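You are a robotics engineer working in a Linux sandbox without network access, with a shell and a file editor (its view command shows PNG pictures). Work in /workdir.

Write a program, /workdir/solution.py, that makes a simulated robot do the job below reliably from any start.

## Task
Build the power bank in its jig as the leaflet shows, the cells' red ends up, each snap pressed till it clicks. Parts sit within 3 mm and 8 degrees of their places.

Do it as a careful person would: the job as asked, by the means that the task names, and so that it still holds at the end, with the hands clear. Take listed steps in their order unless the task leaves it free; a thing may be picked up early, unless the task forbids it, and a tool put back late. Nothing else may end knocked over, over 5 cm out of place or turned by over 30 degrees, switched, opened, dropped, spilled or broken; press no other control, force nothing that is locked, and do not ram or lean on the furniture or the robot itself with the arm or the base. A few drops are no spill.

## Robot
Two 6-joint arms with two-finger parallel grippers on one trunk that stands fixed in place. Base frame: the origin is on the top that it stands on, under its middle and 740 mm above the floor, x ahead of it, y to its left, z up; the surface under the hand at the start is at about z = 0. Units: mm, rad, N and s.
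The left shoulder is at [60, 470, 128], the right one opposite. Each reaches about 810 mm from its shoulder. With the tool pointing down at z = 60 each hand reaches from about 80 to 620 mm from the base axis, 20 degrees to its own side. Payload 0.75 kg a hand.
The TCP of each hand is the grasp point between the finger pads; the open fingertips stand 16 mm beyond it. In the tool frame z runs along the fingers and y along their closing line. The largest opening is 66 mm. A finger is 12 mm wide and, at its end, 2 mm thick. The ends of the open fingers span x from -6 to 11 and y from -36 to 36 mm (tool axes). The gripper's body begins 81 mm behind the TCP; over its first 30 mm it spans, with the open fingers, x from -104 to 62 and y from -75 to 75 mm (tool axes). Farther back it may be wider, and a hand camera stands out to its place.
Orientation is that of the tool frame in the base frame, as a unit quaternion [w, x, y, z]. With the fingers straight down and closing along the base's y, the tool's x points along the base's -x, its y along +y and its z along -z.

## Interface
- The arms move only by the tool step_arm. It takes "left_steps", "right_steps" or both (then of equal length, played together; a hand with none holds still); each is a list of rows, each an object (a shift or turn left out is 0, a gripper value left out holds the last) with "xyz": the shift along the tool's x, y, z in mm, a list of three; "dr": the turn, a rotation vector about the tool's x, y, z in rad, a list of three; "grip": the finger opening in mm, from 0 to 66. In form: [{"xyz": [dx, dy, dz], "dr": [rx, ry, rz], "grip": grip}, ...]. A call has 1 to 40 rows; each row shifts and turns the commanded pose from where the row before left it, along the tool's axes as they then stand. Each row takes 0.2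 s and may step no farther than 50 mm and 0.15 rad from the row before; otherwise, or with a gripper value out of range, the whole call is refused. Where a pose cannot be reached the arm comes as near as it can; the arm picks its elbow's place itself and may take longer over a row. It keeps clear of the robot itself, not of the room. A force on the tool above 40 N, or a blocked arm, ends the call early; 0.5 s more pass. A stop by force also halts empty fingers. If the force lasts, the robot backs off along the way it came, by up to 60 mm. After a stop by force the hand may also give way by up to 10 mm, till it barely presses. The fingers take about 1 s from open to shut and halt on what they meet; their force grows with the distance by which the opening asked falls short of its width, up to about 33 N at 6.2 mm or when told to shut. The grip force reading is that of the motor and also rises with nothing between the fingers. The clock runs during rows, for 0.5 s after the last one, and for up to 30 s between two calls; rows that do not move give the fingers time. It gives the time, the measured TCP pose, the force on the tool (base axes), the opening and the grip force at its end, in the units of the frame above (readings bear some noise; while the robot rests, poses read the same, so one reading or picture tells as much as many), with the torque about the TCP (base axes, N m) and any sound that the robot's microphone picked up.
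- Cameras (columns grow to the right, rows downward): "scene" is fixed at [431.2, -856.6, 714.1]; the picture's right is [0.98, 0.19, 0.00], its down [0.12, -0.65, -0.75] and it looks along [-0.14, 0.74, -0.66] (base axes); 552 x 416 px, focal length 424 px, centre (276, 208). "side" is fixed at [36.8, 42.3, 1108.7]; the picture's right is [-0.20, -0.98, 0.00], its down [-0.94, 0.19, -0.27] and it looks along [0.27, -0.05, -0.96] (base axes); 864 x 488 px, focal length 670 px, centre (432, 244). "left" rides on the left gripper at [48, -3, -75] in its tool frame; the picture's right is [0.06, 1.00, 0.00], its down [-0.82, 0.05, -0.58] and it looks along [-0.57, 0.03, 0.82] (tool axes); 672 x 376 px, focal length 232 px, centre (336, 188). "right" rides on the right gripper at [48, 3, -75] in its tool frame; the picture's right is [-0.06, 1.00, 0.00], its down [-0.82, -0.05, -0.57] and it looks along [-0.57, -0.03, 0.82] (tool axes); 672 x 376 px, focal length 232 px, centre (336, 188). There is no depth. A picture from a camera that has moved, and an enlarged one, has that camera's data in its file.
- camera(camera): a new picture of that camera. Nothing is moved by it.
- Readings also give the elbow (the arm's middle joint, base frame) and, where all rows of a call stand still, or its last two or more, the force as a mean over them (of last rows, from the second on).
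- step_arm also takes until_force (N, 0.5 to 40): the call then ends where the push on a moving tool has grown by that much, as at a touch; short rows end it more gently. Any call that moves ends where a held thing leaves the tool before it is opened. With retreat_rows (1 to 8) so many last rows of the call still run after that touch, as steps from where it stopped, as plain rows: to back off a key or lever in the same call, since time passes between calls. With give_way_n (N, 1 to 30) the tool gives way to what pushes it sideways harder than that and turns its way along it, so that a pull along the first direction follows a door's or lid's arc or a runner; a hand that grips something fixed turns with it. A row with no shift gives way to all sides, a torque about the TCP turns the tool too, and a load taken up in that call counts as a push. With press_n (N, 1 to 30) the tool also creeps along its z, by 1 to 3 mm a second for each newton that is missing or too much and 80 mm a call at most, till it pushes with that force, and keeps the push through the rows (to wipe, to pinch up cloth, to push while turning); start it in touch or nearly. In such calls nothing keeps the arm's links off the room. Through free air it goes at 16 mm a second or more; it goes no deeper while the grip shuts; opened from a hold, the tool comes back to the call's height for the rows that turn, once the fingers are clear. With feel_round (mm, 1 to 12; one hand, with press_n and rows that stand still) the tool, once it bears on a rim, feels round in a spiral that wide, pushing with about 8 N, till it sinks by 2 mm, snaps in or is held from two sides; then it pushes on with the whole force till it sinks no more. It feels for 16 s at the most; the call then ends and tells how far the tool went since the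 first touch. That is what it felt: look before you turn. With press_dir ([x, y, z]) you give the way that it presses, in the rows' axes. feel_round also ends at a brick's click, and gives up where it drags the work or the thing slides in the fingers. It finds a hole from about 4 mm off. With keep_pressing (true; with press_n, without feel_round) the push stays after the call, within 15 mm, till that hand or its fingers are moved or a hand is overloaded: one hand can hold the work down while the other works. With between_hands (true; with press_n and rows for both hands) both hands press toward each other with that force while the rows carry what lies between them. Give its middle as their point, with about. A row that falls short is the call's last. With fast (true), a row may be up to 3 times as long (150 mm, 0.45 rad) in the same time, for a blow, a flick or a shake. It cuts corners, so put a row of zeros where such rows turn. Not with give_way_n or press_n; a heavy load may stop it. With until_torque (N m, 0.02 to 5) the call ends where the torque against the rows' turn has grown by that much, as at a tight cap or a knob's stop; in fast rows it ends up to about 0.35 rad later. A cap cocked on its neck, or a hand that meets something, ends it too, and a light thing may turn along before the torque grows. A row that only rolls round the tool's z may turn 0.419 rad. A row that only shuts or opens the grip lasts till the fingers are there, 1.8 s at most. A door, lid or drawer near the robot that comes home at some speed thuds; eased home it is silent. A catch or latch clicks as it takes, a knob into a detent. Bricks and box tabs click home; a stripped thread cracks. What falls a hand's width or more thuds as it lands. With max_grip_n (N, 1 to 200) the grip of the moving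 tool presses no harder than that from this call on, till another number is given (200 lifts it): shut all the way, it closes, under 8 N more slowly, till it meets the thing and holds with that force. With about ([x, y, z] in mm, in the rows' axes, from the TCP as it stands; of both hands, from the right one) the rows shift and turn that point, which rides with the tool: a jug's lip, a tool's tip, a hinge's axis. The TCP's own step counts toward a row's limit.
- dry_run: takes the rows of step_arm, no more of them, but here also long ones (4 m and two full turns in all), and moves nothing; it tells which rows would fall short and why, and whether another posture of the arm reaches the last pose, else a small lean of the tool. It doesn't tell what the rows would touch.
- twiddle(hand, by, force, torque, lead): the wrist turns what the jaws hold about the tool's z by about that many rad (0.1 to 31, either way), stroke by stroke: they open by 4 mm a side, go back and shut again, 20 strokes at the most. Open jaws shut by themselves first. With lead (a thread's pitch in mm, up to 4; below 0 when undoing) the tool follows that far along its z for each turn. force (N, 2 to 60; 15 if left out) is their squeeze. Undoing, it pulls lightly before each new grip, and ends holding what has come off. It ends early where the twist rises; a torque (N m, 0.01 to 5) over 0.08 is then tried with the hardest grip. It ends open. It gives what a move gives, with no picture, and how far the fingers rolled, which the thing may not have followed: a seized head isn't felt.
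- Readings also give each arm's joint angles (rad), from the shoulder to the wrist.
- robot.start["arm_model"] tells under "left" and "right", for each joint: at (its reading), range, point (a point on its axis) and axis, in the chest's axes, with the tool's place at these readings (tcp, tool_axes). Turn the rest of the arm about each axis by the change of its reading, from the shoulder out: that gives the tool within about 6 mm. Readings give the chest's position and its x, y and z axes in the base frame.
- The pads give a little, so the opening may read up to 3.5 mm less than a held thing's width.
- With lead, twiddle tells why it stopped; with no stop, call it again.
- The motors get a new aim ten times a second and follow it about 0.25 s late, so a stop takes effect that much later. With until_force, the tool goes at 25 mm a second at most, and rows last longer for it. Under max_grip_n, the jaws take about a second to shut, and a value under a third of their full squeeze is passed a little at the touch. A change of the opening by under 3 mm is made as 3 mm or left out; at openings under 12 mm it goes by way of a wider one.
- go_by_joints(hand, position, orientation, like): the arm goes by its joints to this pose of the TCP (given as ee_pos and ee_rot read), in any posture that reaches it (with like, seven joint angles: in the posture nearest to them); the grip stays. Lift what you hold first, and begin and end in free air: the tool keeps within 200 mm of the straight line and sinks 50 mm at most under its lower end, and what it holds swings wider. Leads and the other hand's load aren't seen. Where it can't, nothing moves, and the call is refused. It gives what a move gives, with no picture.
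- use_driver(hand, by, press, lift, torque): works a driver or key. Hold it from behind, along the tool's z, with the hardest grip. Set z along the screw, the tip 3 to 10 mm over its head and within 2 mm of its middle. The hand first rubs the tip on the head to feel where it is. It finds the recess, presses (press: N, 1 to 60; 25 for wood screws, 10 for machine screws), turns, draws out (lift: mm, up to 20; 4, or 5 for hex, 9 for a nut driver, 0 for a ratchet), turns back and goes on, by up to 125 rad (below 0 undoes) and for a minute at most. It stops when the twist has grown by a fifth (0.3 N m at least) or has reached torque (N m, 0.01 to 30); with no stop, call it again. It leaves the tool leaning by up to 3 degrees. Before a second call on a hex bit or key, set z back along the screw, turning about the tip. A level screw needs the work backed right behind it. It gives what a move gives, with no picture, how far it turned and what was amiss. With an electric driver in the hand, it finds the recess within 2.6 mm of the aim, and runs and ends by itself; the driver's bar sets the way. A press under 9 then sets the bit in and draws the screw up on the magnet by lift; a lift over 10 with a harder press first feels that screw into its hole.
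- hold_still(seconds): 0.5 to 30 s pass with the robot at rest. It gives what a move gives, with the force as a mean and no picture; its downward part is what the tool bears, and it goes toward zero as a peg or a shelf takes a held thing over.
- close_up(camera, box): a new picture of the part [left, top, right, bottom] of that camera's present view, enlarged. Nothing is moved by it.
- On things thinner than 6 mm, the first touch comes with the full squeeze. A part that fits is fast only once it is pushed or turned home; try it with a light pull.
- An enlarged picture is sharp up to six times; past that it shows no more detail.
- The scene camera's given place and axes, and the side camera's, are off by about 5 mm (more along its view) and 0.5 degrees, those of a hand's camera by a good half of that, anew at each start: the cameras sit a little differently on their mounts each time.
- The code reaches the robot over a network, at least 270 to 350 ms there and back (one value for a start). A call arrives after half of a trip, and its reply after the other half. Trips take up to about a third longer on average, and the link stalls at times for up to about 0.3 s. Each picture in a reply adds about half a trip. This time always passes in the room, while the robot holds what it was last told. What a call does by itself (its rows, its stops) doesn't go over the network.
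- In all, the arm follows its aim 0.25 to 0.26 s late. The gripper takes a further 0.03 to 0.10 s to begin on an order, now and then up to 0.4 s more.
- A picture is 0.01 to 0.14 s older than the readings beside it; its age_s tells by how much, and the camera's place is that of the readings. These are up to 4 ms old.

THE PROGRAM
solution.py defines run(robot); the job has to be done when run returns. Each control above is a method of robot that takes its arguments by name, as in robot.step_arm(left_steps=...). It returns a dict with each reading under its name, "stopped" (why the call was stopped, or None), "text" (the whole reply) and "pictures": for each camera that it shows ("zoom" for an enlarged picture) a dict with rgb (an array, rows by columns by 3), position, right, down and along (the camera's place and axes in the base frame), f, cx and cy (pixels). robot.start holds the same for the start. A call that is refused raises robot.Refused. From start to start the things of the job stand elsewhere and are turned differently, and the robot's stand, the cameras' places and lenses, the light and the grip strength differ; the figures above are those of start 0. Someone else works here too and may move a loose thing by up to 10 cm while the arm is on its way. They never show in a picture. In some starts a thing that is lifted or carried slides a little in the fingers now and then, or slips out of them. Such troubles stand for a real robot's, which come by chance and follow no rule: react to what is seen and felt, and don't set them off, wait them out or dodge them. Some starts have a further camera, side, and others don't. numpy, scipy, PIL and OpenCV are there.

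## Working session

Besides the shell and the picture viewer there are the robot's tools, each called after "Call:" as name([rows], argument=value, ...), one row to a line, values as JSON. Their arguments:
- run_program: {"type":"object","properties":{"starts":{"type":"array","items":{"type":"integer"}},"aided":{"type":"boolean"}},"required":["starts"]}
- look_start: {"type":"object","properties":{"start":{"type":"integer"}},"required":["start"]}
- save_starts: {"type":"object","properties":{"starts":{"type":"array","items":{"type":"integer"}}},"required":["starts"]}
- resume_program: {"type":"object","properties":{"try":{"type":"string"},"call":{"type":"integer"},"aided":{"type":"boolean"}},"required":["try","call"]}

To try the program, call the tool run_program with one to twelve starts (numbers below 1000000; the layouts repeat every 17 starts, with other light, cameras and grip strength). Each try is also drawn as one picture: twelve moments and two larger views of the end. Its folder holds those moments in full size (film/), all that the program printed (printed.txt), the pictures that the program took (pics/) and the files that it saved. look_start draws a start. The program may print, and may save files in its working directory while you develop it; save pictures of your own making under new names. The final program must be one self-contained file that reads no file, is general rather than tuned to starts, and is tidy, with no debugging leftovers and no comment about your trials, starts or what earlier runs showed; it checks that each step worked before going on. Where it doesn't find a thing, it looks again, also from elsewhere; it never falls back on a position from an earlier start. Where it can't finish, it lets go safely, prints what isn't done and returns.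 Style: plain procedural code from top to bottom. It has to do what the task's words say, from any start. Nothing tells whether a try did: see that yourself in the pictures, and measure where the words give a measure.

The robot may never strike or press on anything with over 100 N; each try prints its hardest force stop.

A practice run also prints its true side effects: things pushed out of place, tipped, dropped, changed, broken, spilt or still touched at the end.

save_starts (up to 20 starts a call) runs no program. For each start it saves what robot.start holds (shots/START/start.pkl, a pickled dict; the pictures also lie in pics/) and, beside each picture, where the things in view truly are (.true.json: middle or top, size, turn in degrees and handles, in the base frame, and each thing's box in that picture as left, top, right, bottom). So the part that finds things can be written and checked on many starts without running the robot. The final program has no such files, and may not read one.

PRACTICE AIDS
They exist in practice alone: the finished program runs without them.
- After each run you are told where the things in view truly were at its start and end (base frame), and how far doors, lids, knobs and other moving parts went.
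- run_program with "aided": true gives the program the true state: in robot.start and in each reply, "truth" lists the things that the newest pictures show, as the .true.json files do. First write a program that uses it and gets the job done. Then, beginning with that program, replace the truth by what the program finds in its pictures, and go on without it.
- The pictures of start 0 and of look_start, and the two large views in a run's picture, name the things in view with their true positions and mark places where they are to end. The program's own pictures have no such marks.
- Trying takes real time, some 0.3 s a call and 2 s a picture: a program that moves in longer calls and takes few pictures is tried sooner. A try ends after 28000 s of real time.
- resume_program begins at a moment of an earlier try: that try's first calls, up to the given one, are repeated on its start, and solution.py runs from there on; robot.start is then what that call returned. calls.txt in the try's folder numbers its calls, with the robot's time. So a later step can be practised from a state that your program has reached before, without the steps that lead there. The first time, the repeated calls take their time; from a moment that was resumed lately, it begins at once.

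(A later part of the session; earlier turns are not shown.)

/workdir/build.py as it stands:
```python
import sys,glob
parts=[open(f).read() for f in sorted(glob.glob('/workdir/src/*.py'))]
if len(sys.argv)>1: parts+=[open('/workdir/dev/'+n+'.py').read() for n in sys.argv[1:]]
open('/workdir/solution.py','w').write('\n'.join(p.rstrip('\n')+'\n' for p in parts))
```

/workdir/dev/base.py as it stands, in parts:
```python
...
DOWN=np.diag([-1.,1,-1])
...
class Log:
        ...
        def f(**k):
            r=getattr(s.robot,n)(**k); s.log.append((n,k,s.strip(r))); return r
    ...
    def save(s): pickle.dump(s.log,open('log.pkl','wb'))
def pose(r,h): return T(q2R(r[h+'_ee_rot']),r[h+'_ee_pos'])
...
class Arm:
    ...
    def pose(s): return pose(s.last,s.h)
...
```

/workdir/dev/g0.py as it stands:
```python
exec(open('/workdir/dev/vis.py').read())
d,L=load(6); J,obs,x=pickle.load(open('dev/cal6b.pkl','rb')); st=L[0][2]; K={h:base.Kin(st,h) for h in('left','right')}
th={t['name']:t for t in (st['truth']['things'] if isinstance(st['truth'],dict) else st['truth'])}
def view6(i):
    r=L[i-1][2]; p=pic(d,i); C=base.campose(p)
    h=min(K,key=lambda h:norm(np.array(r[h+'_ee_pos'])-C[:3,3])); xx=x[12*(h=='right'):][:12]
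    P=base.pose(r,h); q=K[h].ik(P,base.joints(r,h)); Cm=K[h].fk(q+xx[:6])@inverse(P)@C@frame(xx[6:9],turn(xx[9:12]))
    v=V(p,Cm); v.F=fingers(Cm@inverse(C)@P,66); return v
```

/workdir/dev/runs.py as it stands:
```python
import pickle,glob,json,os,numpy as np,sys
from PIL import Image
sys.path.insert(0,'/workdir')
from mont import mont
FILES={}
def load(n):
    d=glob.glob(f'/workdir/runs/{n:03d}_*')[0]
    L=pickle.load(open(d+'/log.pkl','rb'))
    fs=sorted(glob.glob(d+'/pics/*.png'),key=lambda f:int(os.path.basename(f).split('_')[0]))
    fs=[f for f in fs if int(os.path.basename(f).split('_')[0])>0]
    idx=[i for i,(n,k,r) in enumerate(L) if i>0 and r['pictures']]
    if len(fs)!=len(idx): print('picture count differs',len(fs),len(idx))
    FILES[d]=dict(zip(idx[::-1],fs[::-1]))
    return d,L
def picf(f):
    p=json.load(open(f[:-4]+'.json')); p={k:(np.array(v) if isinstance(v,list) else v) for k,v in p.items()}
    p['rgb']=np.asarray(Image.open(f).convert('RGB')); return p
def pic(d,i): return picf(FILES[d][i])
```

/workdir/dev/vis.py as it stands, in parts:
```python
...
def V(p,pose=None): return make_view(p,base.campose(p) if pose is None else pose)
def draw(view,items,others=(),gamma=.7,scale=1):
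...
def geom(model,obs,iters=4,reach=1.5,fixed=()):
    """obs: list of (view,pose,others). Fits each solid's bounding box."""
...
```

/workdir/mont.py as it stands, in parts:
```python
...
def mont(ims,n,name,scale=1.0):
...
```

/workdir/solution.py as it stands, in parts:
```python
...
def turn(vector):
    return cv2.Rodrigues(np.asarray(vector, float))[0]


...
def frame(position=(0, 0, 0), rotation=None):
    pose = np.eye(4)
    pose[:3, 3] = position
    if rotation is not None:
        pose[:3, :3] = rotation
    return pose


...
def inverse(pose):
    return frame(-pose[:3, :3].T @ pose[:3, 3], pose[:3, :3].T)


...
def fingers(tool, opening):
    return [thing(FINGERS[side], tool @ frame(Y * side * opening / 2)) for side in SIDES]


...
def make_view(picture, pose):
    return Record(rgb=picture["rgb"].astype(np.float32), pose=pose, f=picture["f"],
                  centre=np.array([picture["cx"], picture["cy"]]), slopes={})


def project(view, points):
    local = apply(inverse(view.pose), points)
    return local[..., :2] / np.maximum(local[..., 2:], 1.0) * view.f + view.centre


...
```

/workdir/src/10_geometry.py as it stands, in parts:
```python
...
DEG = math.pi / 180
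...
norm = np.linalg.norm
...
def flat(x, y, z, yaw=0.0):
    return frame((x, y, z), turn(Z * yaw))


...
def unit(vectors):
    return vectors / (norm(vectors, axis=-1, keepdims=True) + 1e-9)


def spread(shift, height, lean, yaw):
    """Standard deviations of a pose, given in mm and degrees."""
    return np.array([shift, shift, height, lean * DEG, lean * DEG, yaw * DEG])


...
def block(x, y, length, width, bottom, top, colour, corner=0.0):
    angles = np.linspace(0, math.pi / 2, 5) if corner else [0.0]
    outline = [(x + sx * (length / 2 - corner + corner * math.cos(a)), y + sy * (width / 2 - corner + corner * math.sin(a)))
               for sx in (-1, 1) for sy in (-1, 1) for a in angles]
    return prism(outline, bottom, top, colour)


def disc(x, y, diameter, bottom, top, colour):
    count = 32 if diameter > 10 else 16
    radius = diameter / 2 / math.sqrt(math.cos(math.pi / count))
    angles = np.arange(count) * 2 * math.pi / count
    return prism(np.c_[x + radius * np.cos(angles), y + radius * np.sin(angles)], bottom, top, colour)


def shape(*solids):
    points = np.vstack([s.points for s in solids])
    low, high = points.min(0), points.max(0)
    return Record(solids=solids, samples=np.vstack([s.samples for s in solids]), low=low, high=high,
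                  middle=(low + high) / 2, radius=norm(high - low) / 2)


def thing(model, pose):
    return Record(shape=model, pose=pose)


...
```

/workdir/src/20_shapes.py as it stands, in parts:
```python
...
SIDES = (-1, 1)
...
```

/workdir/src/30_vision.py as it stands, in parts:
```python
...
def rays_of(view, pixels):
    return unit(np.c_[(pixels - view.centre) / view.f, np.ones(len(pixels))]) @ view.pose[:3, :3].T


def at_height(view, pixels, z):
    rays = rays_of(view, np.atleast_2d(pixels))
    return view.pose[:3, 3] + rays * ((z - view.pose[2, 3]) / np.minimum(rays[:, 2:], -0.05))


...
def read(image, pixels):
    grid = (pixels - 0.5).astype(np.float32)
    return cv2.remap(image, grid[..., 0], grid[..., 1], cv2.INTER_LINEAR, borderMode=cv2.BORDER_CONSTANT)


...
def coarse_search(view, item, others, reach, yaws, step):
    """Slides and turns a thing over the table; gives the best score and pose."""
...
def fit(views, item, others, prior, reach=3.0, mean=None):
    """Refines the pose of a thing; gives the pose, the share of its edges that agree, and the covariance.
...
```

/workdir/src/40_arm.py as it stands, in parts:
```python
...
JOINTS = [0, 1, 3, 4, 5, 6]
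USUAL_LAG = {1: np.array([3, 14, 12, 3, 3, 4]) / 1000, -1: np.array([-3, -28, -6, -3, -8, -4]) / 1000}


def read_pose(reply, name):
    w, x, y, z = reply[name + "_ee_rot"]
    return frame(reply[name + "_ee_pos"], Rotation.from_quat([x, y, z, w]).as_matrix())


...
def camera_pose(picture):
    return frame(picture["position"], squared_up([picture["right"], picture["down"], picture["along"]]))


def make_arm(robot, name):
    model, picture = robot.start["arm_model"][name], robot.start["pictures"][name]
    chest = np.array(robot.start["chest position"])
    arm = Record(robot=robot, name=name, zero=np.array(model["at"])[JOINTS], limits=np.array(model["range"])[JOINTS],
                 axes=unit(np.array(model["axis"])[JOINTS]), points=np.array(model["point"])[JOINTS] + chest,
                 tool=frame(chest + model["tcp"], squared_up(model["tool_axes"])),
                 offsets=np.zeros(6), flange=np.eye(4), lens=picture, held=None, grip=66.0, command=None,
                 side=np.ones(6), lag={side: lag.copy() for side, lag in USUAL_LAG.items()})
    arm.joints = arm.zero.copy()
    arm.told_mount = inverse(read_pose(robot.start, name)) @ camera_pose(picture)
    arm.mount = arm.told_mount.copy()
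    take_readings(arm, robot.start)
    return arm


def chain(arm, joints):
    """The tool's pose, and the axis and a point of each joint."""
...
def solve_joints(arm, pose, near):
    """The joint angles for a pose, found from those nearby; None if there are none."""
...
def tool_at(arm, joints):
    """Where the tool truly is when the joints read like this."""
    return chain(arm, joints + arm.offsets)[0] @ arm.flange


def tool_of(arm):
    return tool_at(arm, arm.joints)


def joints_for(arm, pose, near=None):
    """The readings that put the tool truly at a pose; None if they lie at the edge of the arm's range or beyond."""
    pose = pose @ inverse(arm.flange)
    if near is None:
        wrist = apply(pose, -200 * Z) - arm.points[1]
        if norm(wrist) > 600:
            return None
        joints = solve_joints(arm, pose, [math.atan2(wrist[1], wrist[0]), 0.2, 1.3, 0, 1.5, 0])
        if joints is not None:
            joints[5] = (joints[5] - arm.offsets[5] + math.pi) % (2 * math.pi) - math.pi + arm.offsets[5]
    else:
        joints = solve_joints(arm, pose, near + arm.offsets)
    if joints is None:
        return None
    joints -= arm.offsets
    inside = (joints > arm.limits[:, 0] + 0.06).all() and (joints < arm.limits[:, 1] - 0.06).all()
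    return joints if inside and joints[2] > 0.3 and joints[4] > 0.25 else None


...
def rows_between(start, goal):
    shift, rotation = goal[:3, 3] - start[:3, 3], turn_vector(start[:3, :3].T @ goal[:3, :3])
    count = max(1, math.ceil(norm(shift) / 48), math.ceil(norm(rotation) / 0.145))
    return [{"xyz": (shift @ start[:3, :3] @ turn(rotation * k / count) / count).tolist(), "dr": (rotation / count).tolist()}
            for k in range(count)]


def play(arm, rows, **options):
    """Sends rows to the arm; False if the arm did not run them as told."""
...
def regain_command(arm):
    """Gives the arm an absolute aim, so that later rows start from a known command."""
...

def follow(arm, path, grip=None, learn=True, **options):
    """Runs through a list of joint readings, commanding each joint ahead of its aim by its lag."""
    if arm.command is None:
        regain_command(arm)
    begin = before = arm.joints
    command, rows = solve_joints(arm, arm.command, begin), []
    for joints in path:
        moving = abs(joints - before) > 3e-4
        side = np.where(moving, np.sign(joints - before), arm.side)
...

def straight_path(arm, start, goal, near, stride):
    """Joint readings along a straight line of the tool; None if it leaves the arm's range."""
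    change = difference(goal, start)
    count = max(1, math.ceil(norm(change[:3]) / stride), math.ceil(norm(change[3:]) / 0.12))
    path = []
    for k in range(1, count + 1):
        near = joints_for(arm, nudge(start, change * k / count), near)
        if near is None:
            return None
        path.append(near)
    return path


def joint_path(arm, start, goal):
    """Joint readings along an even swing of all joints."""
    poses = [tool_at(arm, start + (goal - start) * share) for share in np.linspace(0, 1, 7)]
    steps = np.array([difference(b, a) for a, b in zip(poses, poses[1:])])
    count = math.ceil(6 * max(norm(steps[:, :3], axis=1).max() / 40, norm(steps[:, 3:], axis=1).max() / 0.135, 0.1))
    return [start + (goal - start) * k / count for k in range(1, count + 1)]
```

View /workdir/view/a.png

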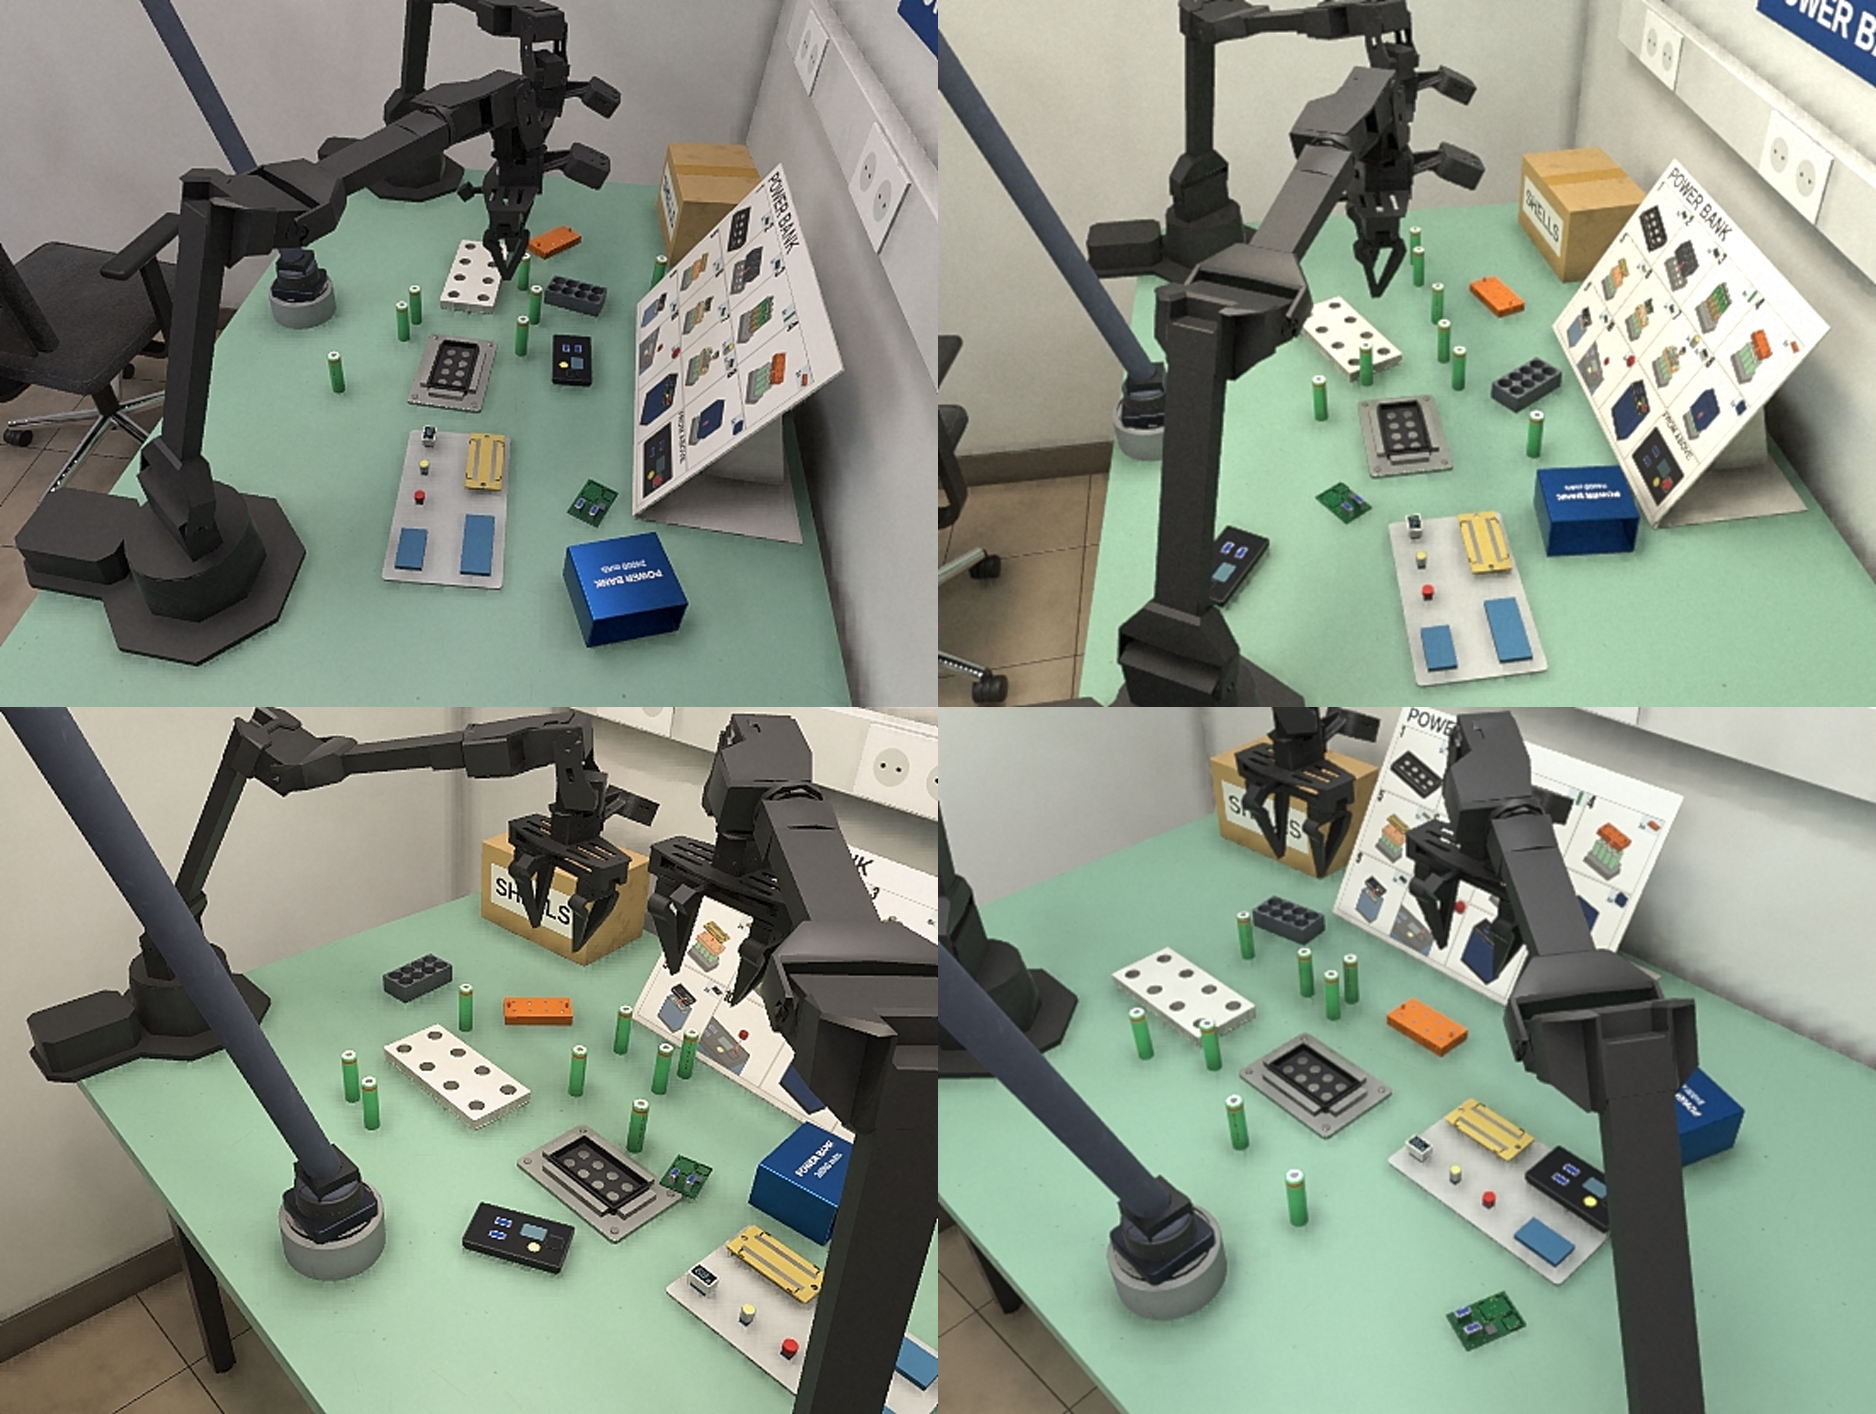

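```bash
cd /workdir; cat > dev/t4.py <<'E'
exec(open('/workdir/dev/vis.py').read())
np.set_printoptions(precision=0)
def VV(s,c='scene'): return V(pickle.load(open(f'shots/{s}/start.pkl','rb'))['pictures'][c])
v=VV(0)
def onplane(v,u,n,p):
    r=rays_of(v,np.array(u,float).reshape(-1,2)); e=v.pose[:3,3]; return e+r*(((np.array(p)-e)@n)/(r@n))[:,None]
print('block',onplane(v,np.array([(610,172),(600,145),(565,152),(590,188),(466,192)])/1.7,Y,(0,-128,0))-[337,-107,214])
for s,o,pts in((0,(0,0),[(634,515),(637,302),(844,373),(780,163)]),(10,(938,0),[(1652,528),(1553,327),(1830,327),(1674,159)])):
    v=VV(s); u=(np.array(pts)-o)/1.7; b=at_height(v,u[:2],0); a=unit(b[1]-b[0]); print('leaflet',b,norm(b[1]-b[0]),onplane(v,u[2],a,b[0])-b[0],onplane(v,u[3],a,b[1])-b[1])
v=VV(10); u=(np.array([(1520,236),(1565,280),(1521,153),(1567,203),(1600,148)])-(938,0))/1.7; b=at_height(v,u[:2],0); print('box',b,norm(b[1]-b[0]),at_height(v,u[2:],130),at_height(v,u[2:],140))
v=VV(0); u=np.array([(383,580),(503,590),(511,430),(413,428)])/1.7; b=at_height(v,u,2); print('tray',b,norm(b-np.roll(b,1,0),axis=1))
u=np.array([(395,563),(420,564),(426,530),(401,529),(461,568),(490,569),(494,517),(467,515)])/1.7; print('pads',at_height(v,u,12))
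print('octagon',at_height(v,np.array([(196,662),(275,620),(306,550),(275,500),(120,648),(103,605)])/1.7,5))
v=VV(1); print('mast',at_height(v,(np.array([(282,1245),(385,1240),(335,1279)])-(0,707))/1.7,0),onplane(v,(np.array([(328,1165),(30,735),(330,1200),(335,1250)])-(0,707))/1.7,Y,(0,0,0)))
v=VV(16); u=(np.array([(1111,975),(1167,946),(1256,1007),(1201,1038)])-(938,707))/1.7
for z in (14,18,22): b=at_height(v,u,z); print('rack',b[3],norm(b-np.roll(b,1,0),axis=1),at_height(v,(np.array([(1201,1049)])-(938,707))/1.7,0))
E
python3 dev/t4.py; cat > dev/t5.py <<'E'
exec(open('/workdir/dev/g0.py').read())
RACK=shape(block(0,0,184,84,0,18,(215,210,195)),*[disc(46*(i-1.5),23*s,20,18,18.05,(110,108,100)) for i in range(4) for s in SIDES])
vs=[view6(i) for i in (63,65)]; o=[]
for v in vs:
    s,q=coarse_search(v,thing(RACK,flat(310,270,0,-90*DEG)),v.F,60,np.arange(-10,11,2)*DEG,2.); f=fit([v],thing(RACK,q),v.F,spread(3,1,1,3),4.); print(s,f.pose[:3,3],f.quality); o.append((v,f.pose,v.F))
m,ps=geom(RACK,o,6,5,fixed=((0,[2]),(1,[5])))
mont([draw(v,[thing(m,p)],v.F) for v,p in zip(vs,ps)],2,'view/a.png')
E
python3 dev/t5.py
```

```text
block [[111. -21. 138.]
 [ 96. -21. 168.]
 [ 61. -21. 157.]
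 [ 91. -21. 118.]
 [-47. -21.  99.]]
leaflet [[ 528. -303.    0.]
 [ 526.  128.    0.]] 431.105124985203 [[156.   1. 257.]] [[155.   1. 260.]]
leaflet [[ 578. -252.    0.]
 [ 580.  175.    0.]] 426.88240296925244 [[150.  -1. 266.]] [[149.  -1. 264.]]
box [[602. 464.   0.]
 [638. 306.   0.]] 162.00356437293445 [[610. 524. 130.]
 [634. 325. 130.]
 [752. 524. 130.]] [[604. 502. 140.]
 [627. 306. 140.]
 [744. 502. 140.]]
tray [[ 256. -445.    2.]
 [ 389. -432.    2.]
 [ 363. -195.    2.]
 [ 233. -216.    2.]] [230. 133. 238. 132.]
pads [[ 266. -427.   12.]
 [ 294. -423.   12.]
 [ 290. -379.   12.]
 [ 261. -383.   12.]
 [ 340. -420.   12.]
 [ 371. -415.   12.]
 [ 364. -346.   12.]
 [ 333. -349.   12.]]
octagon [[  98. -570.    5.]
 [ 159. -513.    5.]
 [ 160. -426.    5.]
 [  99. -366.    5.]
 [  15. -571.    5.]
 [ -29. -531.    5.]]
mast [[-53.  28.   0.]
 [ 29. -29.   0.]
 [-35. -40.   0.]] [[  -7.    0.  100.]
 [-157.    0.  514.]
 [ -10.    0.   56.]
 [ -11.    0.  -12.]]
rack [216. 245.  14.] [186.  88. 189.  83.] [[212. 244.   0.]]
rack [213. 241.  18.] [185.  88. 188.  82.] [[212. 244.   0.]]
rack [211. 237.  22.] [184.  87. 187.  82.] [[212. 244.   0.]]
0.6426432421230567 [310.72 284.22   1.7 ] 0.5593316868434798
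0.5921591540855279 [310.95 284.83   1.62] 0.6046184119819972
0 c 0.04 0.01 size 176.95 83.71 z 0.00 17.99  sd [0.7 0.5 0.  0.7 0.6 0.4]
1 c -69.97 -23.32 size 19.21 19.22 z 18.00 18.05  sd [0.7 0.5 1.8 0.6 0.5 0. ]
2 c -70.07 23.42 size 19.25 19.26 z 18.00 17.72  sd [0.7 0.5 1.8 0.6 0.5 0.5]
3 c -23.38 -23.32 size 19.30 19.30 z 18.00 17.59  sd [0.5 0.5 1.8 0.5 0.5 0.4]
4 c -23.36 23.37 size 19.20 19.23 z 18.00 17.66  sd [0.5 0.5 1.8 0.5 0.6 0.5]
5 c 23.35 -23.33 size 19.24 19.21 z 18.00 17.64  sd [0.5 0.5 1.8 0.5 0.5 0.5]
6 c 23.32 23.30 size 19.13 19.17 z 18.00 18.05  sd [0.5 0.5 1.8 0.5 0.6 0.5]
7 c 70.02 -23.37 size 19.26 19.16 z 18.00 17.93  sd [0.6 0.5 1.8 0.7 0.5 0.5]
8 c 70.04 23.26 size 19.13 19.09 z 18.00 18.11  sd [0.6 0.5 1.8 0.7 0.6 0.6]
```

```bash
cd /workdir
python3 - <<'E'
s=open('src/40_arm.py').read()
s=s.replace('''USUAL_LAG = {1: np.array([3, 14, 12, 3, 3, 4]) / 1000, -1: np.array([-3, -28, -6, -3, -8, -4]) / 1000}
''','''USUAL_LAG = {1: np.array([2, 6, 1, 1.5, 4, 2.5]) / 1000, -1: np.array([-2.8, 0, -13, -1.5, -3, -2]) / 1000}
SHOULDER_LAG_PER_MM = {1: -0.019e-3, -1: -0.092e-3}
''')
s=s.replace("side=np.ones(6), lag=","lag=")
a=s.index('def follow('); b=s.index('def straight_path')
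s=s[:a]+'''def lag_of(arm, joints, sides):
    """How far the command lies from each joint while it moves to the given side."""
    lag = np.where(sides > 0, arm.lag[1], arm.lag[-1])
    lever = norm((chain(arm, joints)[0][:3, 3] - arm.points[1])[:2])
    lag[1] += SHOULDER_LAG_PER_MM[1 if sides[1] > 0 else -1] * lever
    return lag


def rows_for(arm, commands):
    rows = []
    for command in commands:
        goal = chain(arm, command)[0]
        rows += rows_between(arm.command, goal)
        arm.command = goal
    return rows


def follow(arm, path, grip=None, free=True, **options):
    """Runs through a list of joint readings, commanding each joint ahead of its aim by its lag."""
    if arm.command is None:
        regain_command(arm)
    aims, commands, sides = arm.joints.copy(), [solve_joints(arm, arm.command, arm.joints)], np.zeros(6)
    for joints in path:
        moving = abs(joints - aims) > 7e-4
        sides = np.where(moving, np.sign(joints - aims), sides)
        lag, slack = lag_of(arm, joints, sides), commands[-1] - aims
        if (abs(lag - slack) * moving).max() > 0.008 and norm(joints - aims) < 0.08:
            commands.append(np.where(moving, aims + 0.85 * lag + 0.15 * slack, commands[-1]))
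        commands.append(np.where(moving, joints + lag, commands[-1]))
        travel, aims = joints - arm.joints, np.where(moving, joints, aims)
    rows = rows_for(arm, commands[1:])
    if grip is not None:
        rows[0]["grip"] = arm.grip = grip
    if not play(arm, rows + [{}], **options):
        return False
    for k in range(6):
        if free and 0.005 < travel[k] * sides[k] < 0.25:
            arm.lag[sides[k]][k] += 0.25 * np.clip(aims[k] - arm.joints[k], -0.01, 0.01)
    return True


'''+s[b:]
open('src/40_arm.py','w').write(s)
E
cat > src/50_eyes.py <<'E'

# ---------------------------------------------------------------- looking with the hand cameras

CLEAR_SIGHT = turn(Y * -13 * DEG) @ Z  # in the tool's axes: from the camera past the fingers


def place_view(view):
    """Sets where a picture was taken from, by the present calibration of its arm."""
    arm = view.arm
    view.joints = solve_joints(arm, view.told @ inverse(arm.told_mount), view.joints)
    view.tool = tool_at(arm, view.joints)
    view.pose = view.tool @ arm.mount
    view.fingers = fingers(view.tool, view.opening)
    return view


def look(arm, points=None):
    """An enlarged picture from the hand's camera: of the given points, or of all that lies past the fingers."""
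    size = np.array(arm.lens["rgb"].shape[1::-1])
    middle, half = size * [0.5, 0.25], size / 4
    if points is not None:
        whole = Record(pose=tool_of(arm) @ arm.mount, f=arm.lens["f"], centre=np.array([arm.lens["cx"], arm.lens["cy"]]))
        pixels = np.clip(project(whole, points), 0, size)
        half = size / 2 * np.clip((np.ptp(pixels, axis=0) / size).max(), 0.2, 1)
        middle = np.clip((pixels.max(0) + pixels.min(0)) / 2, half, size - half)
    box = np.round(np.r_[middle - half, middle + half]).astype(int).tolist()
    picture = arm.robot.close_up(camera=arm.name, box=box)["pictures"]["zoom"]
    view = make_view(picture, None)
    view.arm, view.told, view.joints, view.opening = arm, camera_pose(picture), arm.joints, arm.opening
    view.read = read_pose(arm.reply, arm.name)
    return place_view(view)


def viewpoint(arm, target, distance, lean, swing=0.0, roll=0.0):
    """The tool's pose for looking at a point from the arm's own side, or from so far round it."""
    away = target - arm.points[1]
    rotation = turn(Z * (math.atan2(away[1], away[0]) + swing)) @ turn(Y * -lean) @ turn(Z * roll) @ turn(Y * 13 * DEG) @ DOWN
    return frame(target - rotation @ (CLEAR_SIGHT * distance + arm.mount[:3, 3]), rotation)
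E
cat > dev/e3.py <<'E'
import sys,pickle,time; sys.path.insert(0,'/workdir/dev')
import base
SURVEY=[(480,-85,12),(480,-55,14),(640,-42,34),(480,-25,14),(480,5,14),(230,15,-4),(230,-40,-4),(230,-90,-4)]
def run(robot):
    robot=base.Log(robot); rec=[]; t0=time.time()
    try: main(robot,rec)
    finally: robot.save(); print(round(t0)%10000,round(time.time()-t0))
def main(robot,rec):
    A={h:make_arm(robot,h) for h in('left','right')}
    def park(a): follow(a,joint_path(a,a.joints,joints_for(a,frame(a.points[1]+(200,0,120),DOWN))))
    park(A['right'])
    for h,s in(('left',1),('right',-1)):
        a=A[h]
        for r,az,lean in SURVEY:
            t=a.points[1]*[1,1,0]+turn(Z*az*s*DEG)@X*r; q=joints_for(a,viewpoint(a,t,430,lean*DEG))
            follow(a,joint_path(a,a.joints,q)); robot.tag=h; look(a)
        park(a)
E
cat > dev/t4.py <<'E'
exec(open('/workdir/dev/vis.py').read())
exec(open('/workdir/dev/e3.py').read())
a=make_arm(Record(start=pickle.load(open('shots/0/start.pkl','rb'))),'left')
for r,az,lean in SURVEY:
    t=a.points[1]*[1,1,0]+turn(Z*az*DEG)@X*r; P=viewpoint(a,t,430,lean*DEG); print(t,P[:3,3],P[:3,2],joints_for(a,P))
print(joints_for(a,frame(a.points[1]+(200,0,120),DOWN)))
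E
python3 dev/t4.py
```

```text
[101.73  -8.17   0.  ] [100.06  34.42 344.14] [-0.    0.02 -1.  ] None
[335.22  76.81   0.  ] [305.6  122.67 342.44] [ 0.01 -0.01 -1.  ] [ 0.96  0.38  0.64  0.    2.11 -0.01]
[535.51  41.76   0.  ] [411.74 155.95 303.13] [ 0.27 -0.24 -0.93] [ 0.73  0.17  1.14  0.    1.46 -0.01]
[494.93 267.14   0.  ] [446.34 292.05 342.44] [ 0.02 -0.01 -1.  ] [ 0.43  0.38  0.64  0.    2.11 -0.01]
[538.07 511.83   0.  ] [483.54 509.11 342.44] [ 0.02  0.   -1.  ] [-0.09  0.38  0.64  0.    2.11 -0.01]
[282.06 529.53   0.  ] [333.63 545.46 342.54] [-0.28 -0.08 -0.96] None
[236.09 322.16   0.  ] [278.72 289.06 342.54] [-0.22  0.19 -0.96] None
[ 59.9 240.    0. ] [ 61.94 186.07 342.54] [-0.    0.29 -0.96] None
[-0.   -0.52  1.99  0.    1.67 -0.  ]
```

```bash
cd /workdir; sed -i 's/^SURVEY=.*/SURVEY=[(490,-85,18,0),(490,-56,18,0),(640,-42,34,0),(490,-26,18,0),(490,4,18,0),(240,10,2,165),(240,-42,2,165),(240,-94,2,165)]/; s/for r,az,lean in/for r,az,lean,roll in/; s/lean\*DEG))/lean*DEG,0,roll*DEG))/' dev/e3.py; sed -i 's/for r,az,lean in/for r,az,lean,roll in/; s/lean\*DEG)/lean*DEG,0,roll*DEG)/' dev/t4.py; python3 dev/t4.py; python3 build.py e3
```

```text
[102.61 -18.14   0.  ] [ 97.82  60.06 337.8 ] [ 0.01 -0.09 -1.  ] None
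[333.9   63.77   0.  ] [291.81 129.84 337.8 ] [ 0.05 -0.07 -1.  ] [ 0.97  0.22  0.91  0.    1.93 -0.01]
[535.51  41.76   0.  ] [411.74 155.95 303.13] [ 0.27 -0.24 -0.93] [ 0.73  0.17  1.14  0.    1.46 -0.01]
[500.31 255.2    0.  ] [430.82 291.36 337.8 ] [ 0.08 -0.04 -1.  ] [ 0.45  0.22  0.91  0.    1.93 -0.01]
[548.71 504.18   0.  ] [470.44 500.76 337.8 ] [ 0.09  0.01 -1.  ] [-0.08  0.22  0.91  0.    1.93 -0.01]
[296.25 511.68   0.  ] [254.43 510.16 344.23] [ 0.26 -0.01 -0.97] [-0.29 -0.61  1.73  0.09  1.77  2.79]
[238.25 309.41   0.  ] [211.31 341.43 344.23] [ 0.15 -0.21 -0.97] [ 0.62 -0.61  1.73  0.09  1.77  2.79]
[ 43.16 230.58   0.  ] [ 51.8  271.54 344.23] [-0.08 -0.25 -0.97] None
[-0.   -0.52  1.99  0.    1.67 -0.  ]
```

```bash
cd /workdir; sed -i 's/\[math.atan2(wrist\[1\], wrist\[0\]), 0.2/[math.atan2(wrist[1], wrist[0]) * arm.axes[0, 2], 0.2/' src/40_arm.py; python3 dev/t4.py; python3 build.py e3
```

```text
[102.61 -18.14   0.  ] [ 97.82  60.06 337.8 ] [ 0.01 -0.09 -1.  ] [ 1.48  0.22  0.91  0.    1.93 -0.01]
[333.9   63.77   0.  ] [291.81 129.84 337.8 ] [ 0.05 -0.07 -1.  ] [ 0.97  0.22  0.91  0.    1.93 -0.01]
[535.51  41.76   0.  ] [411.74 155.95 303.13] [ 0.27 -0.24 -0.93] [ 0.73  0.17  1.14  0.    1.46 -0.01]
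[500.31 255.2    0.  ] [430.82 291.36 337.8 ] [ 0.08 -0.04 -1.  ] [ 0.45  0.22  0.91  0.    1.93 -0.01]
[548.71 504.18   0.  ] [470.44 500.76 337.8 ] [ 0.09  0.01 -1.  ] [-0.08  0.22  0.91  0.    1.93 -0.01]
[296.25 511.68   0.  ] [254.43 510.16 344.23] [ 0.26 -0.01 -0.97] [-0.29 -0.61  1.73  0.09  1.77  2.79]
[238.25 309.41   0.  ] [211.31 341.43 344.23] [ 0.15 -0.21 -0.97] [ 0.62 -0.61  1.73  0.09  1.77  2.79]
[ 43.16 230.58   0.  ] [ 51.8  271.54 344.23] [-0.08 -0.25 -0.97] [ 1.52 -0.61  1.73  0.09  1.77  2.79]
[-0.   -0.52  1.99  0.    1.67 -0.  ]
```

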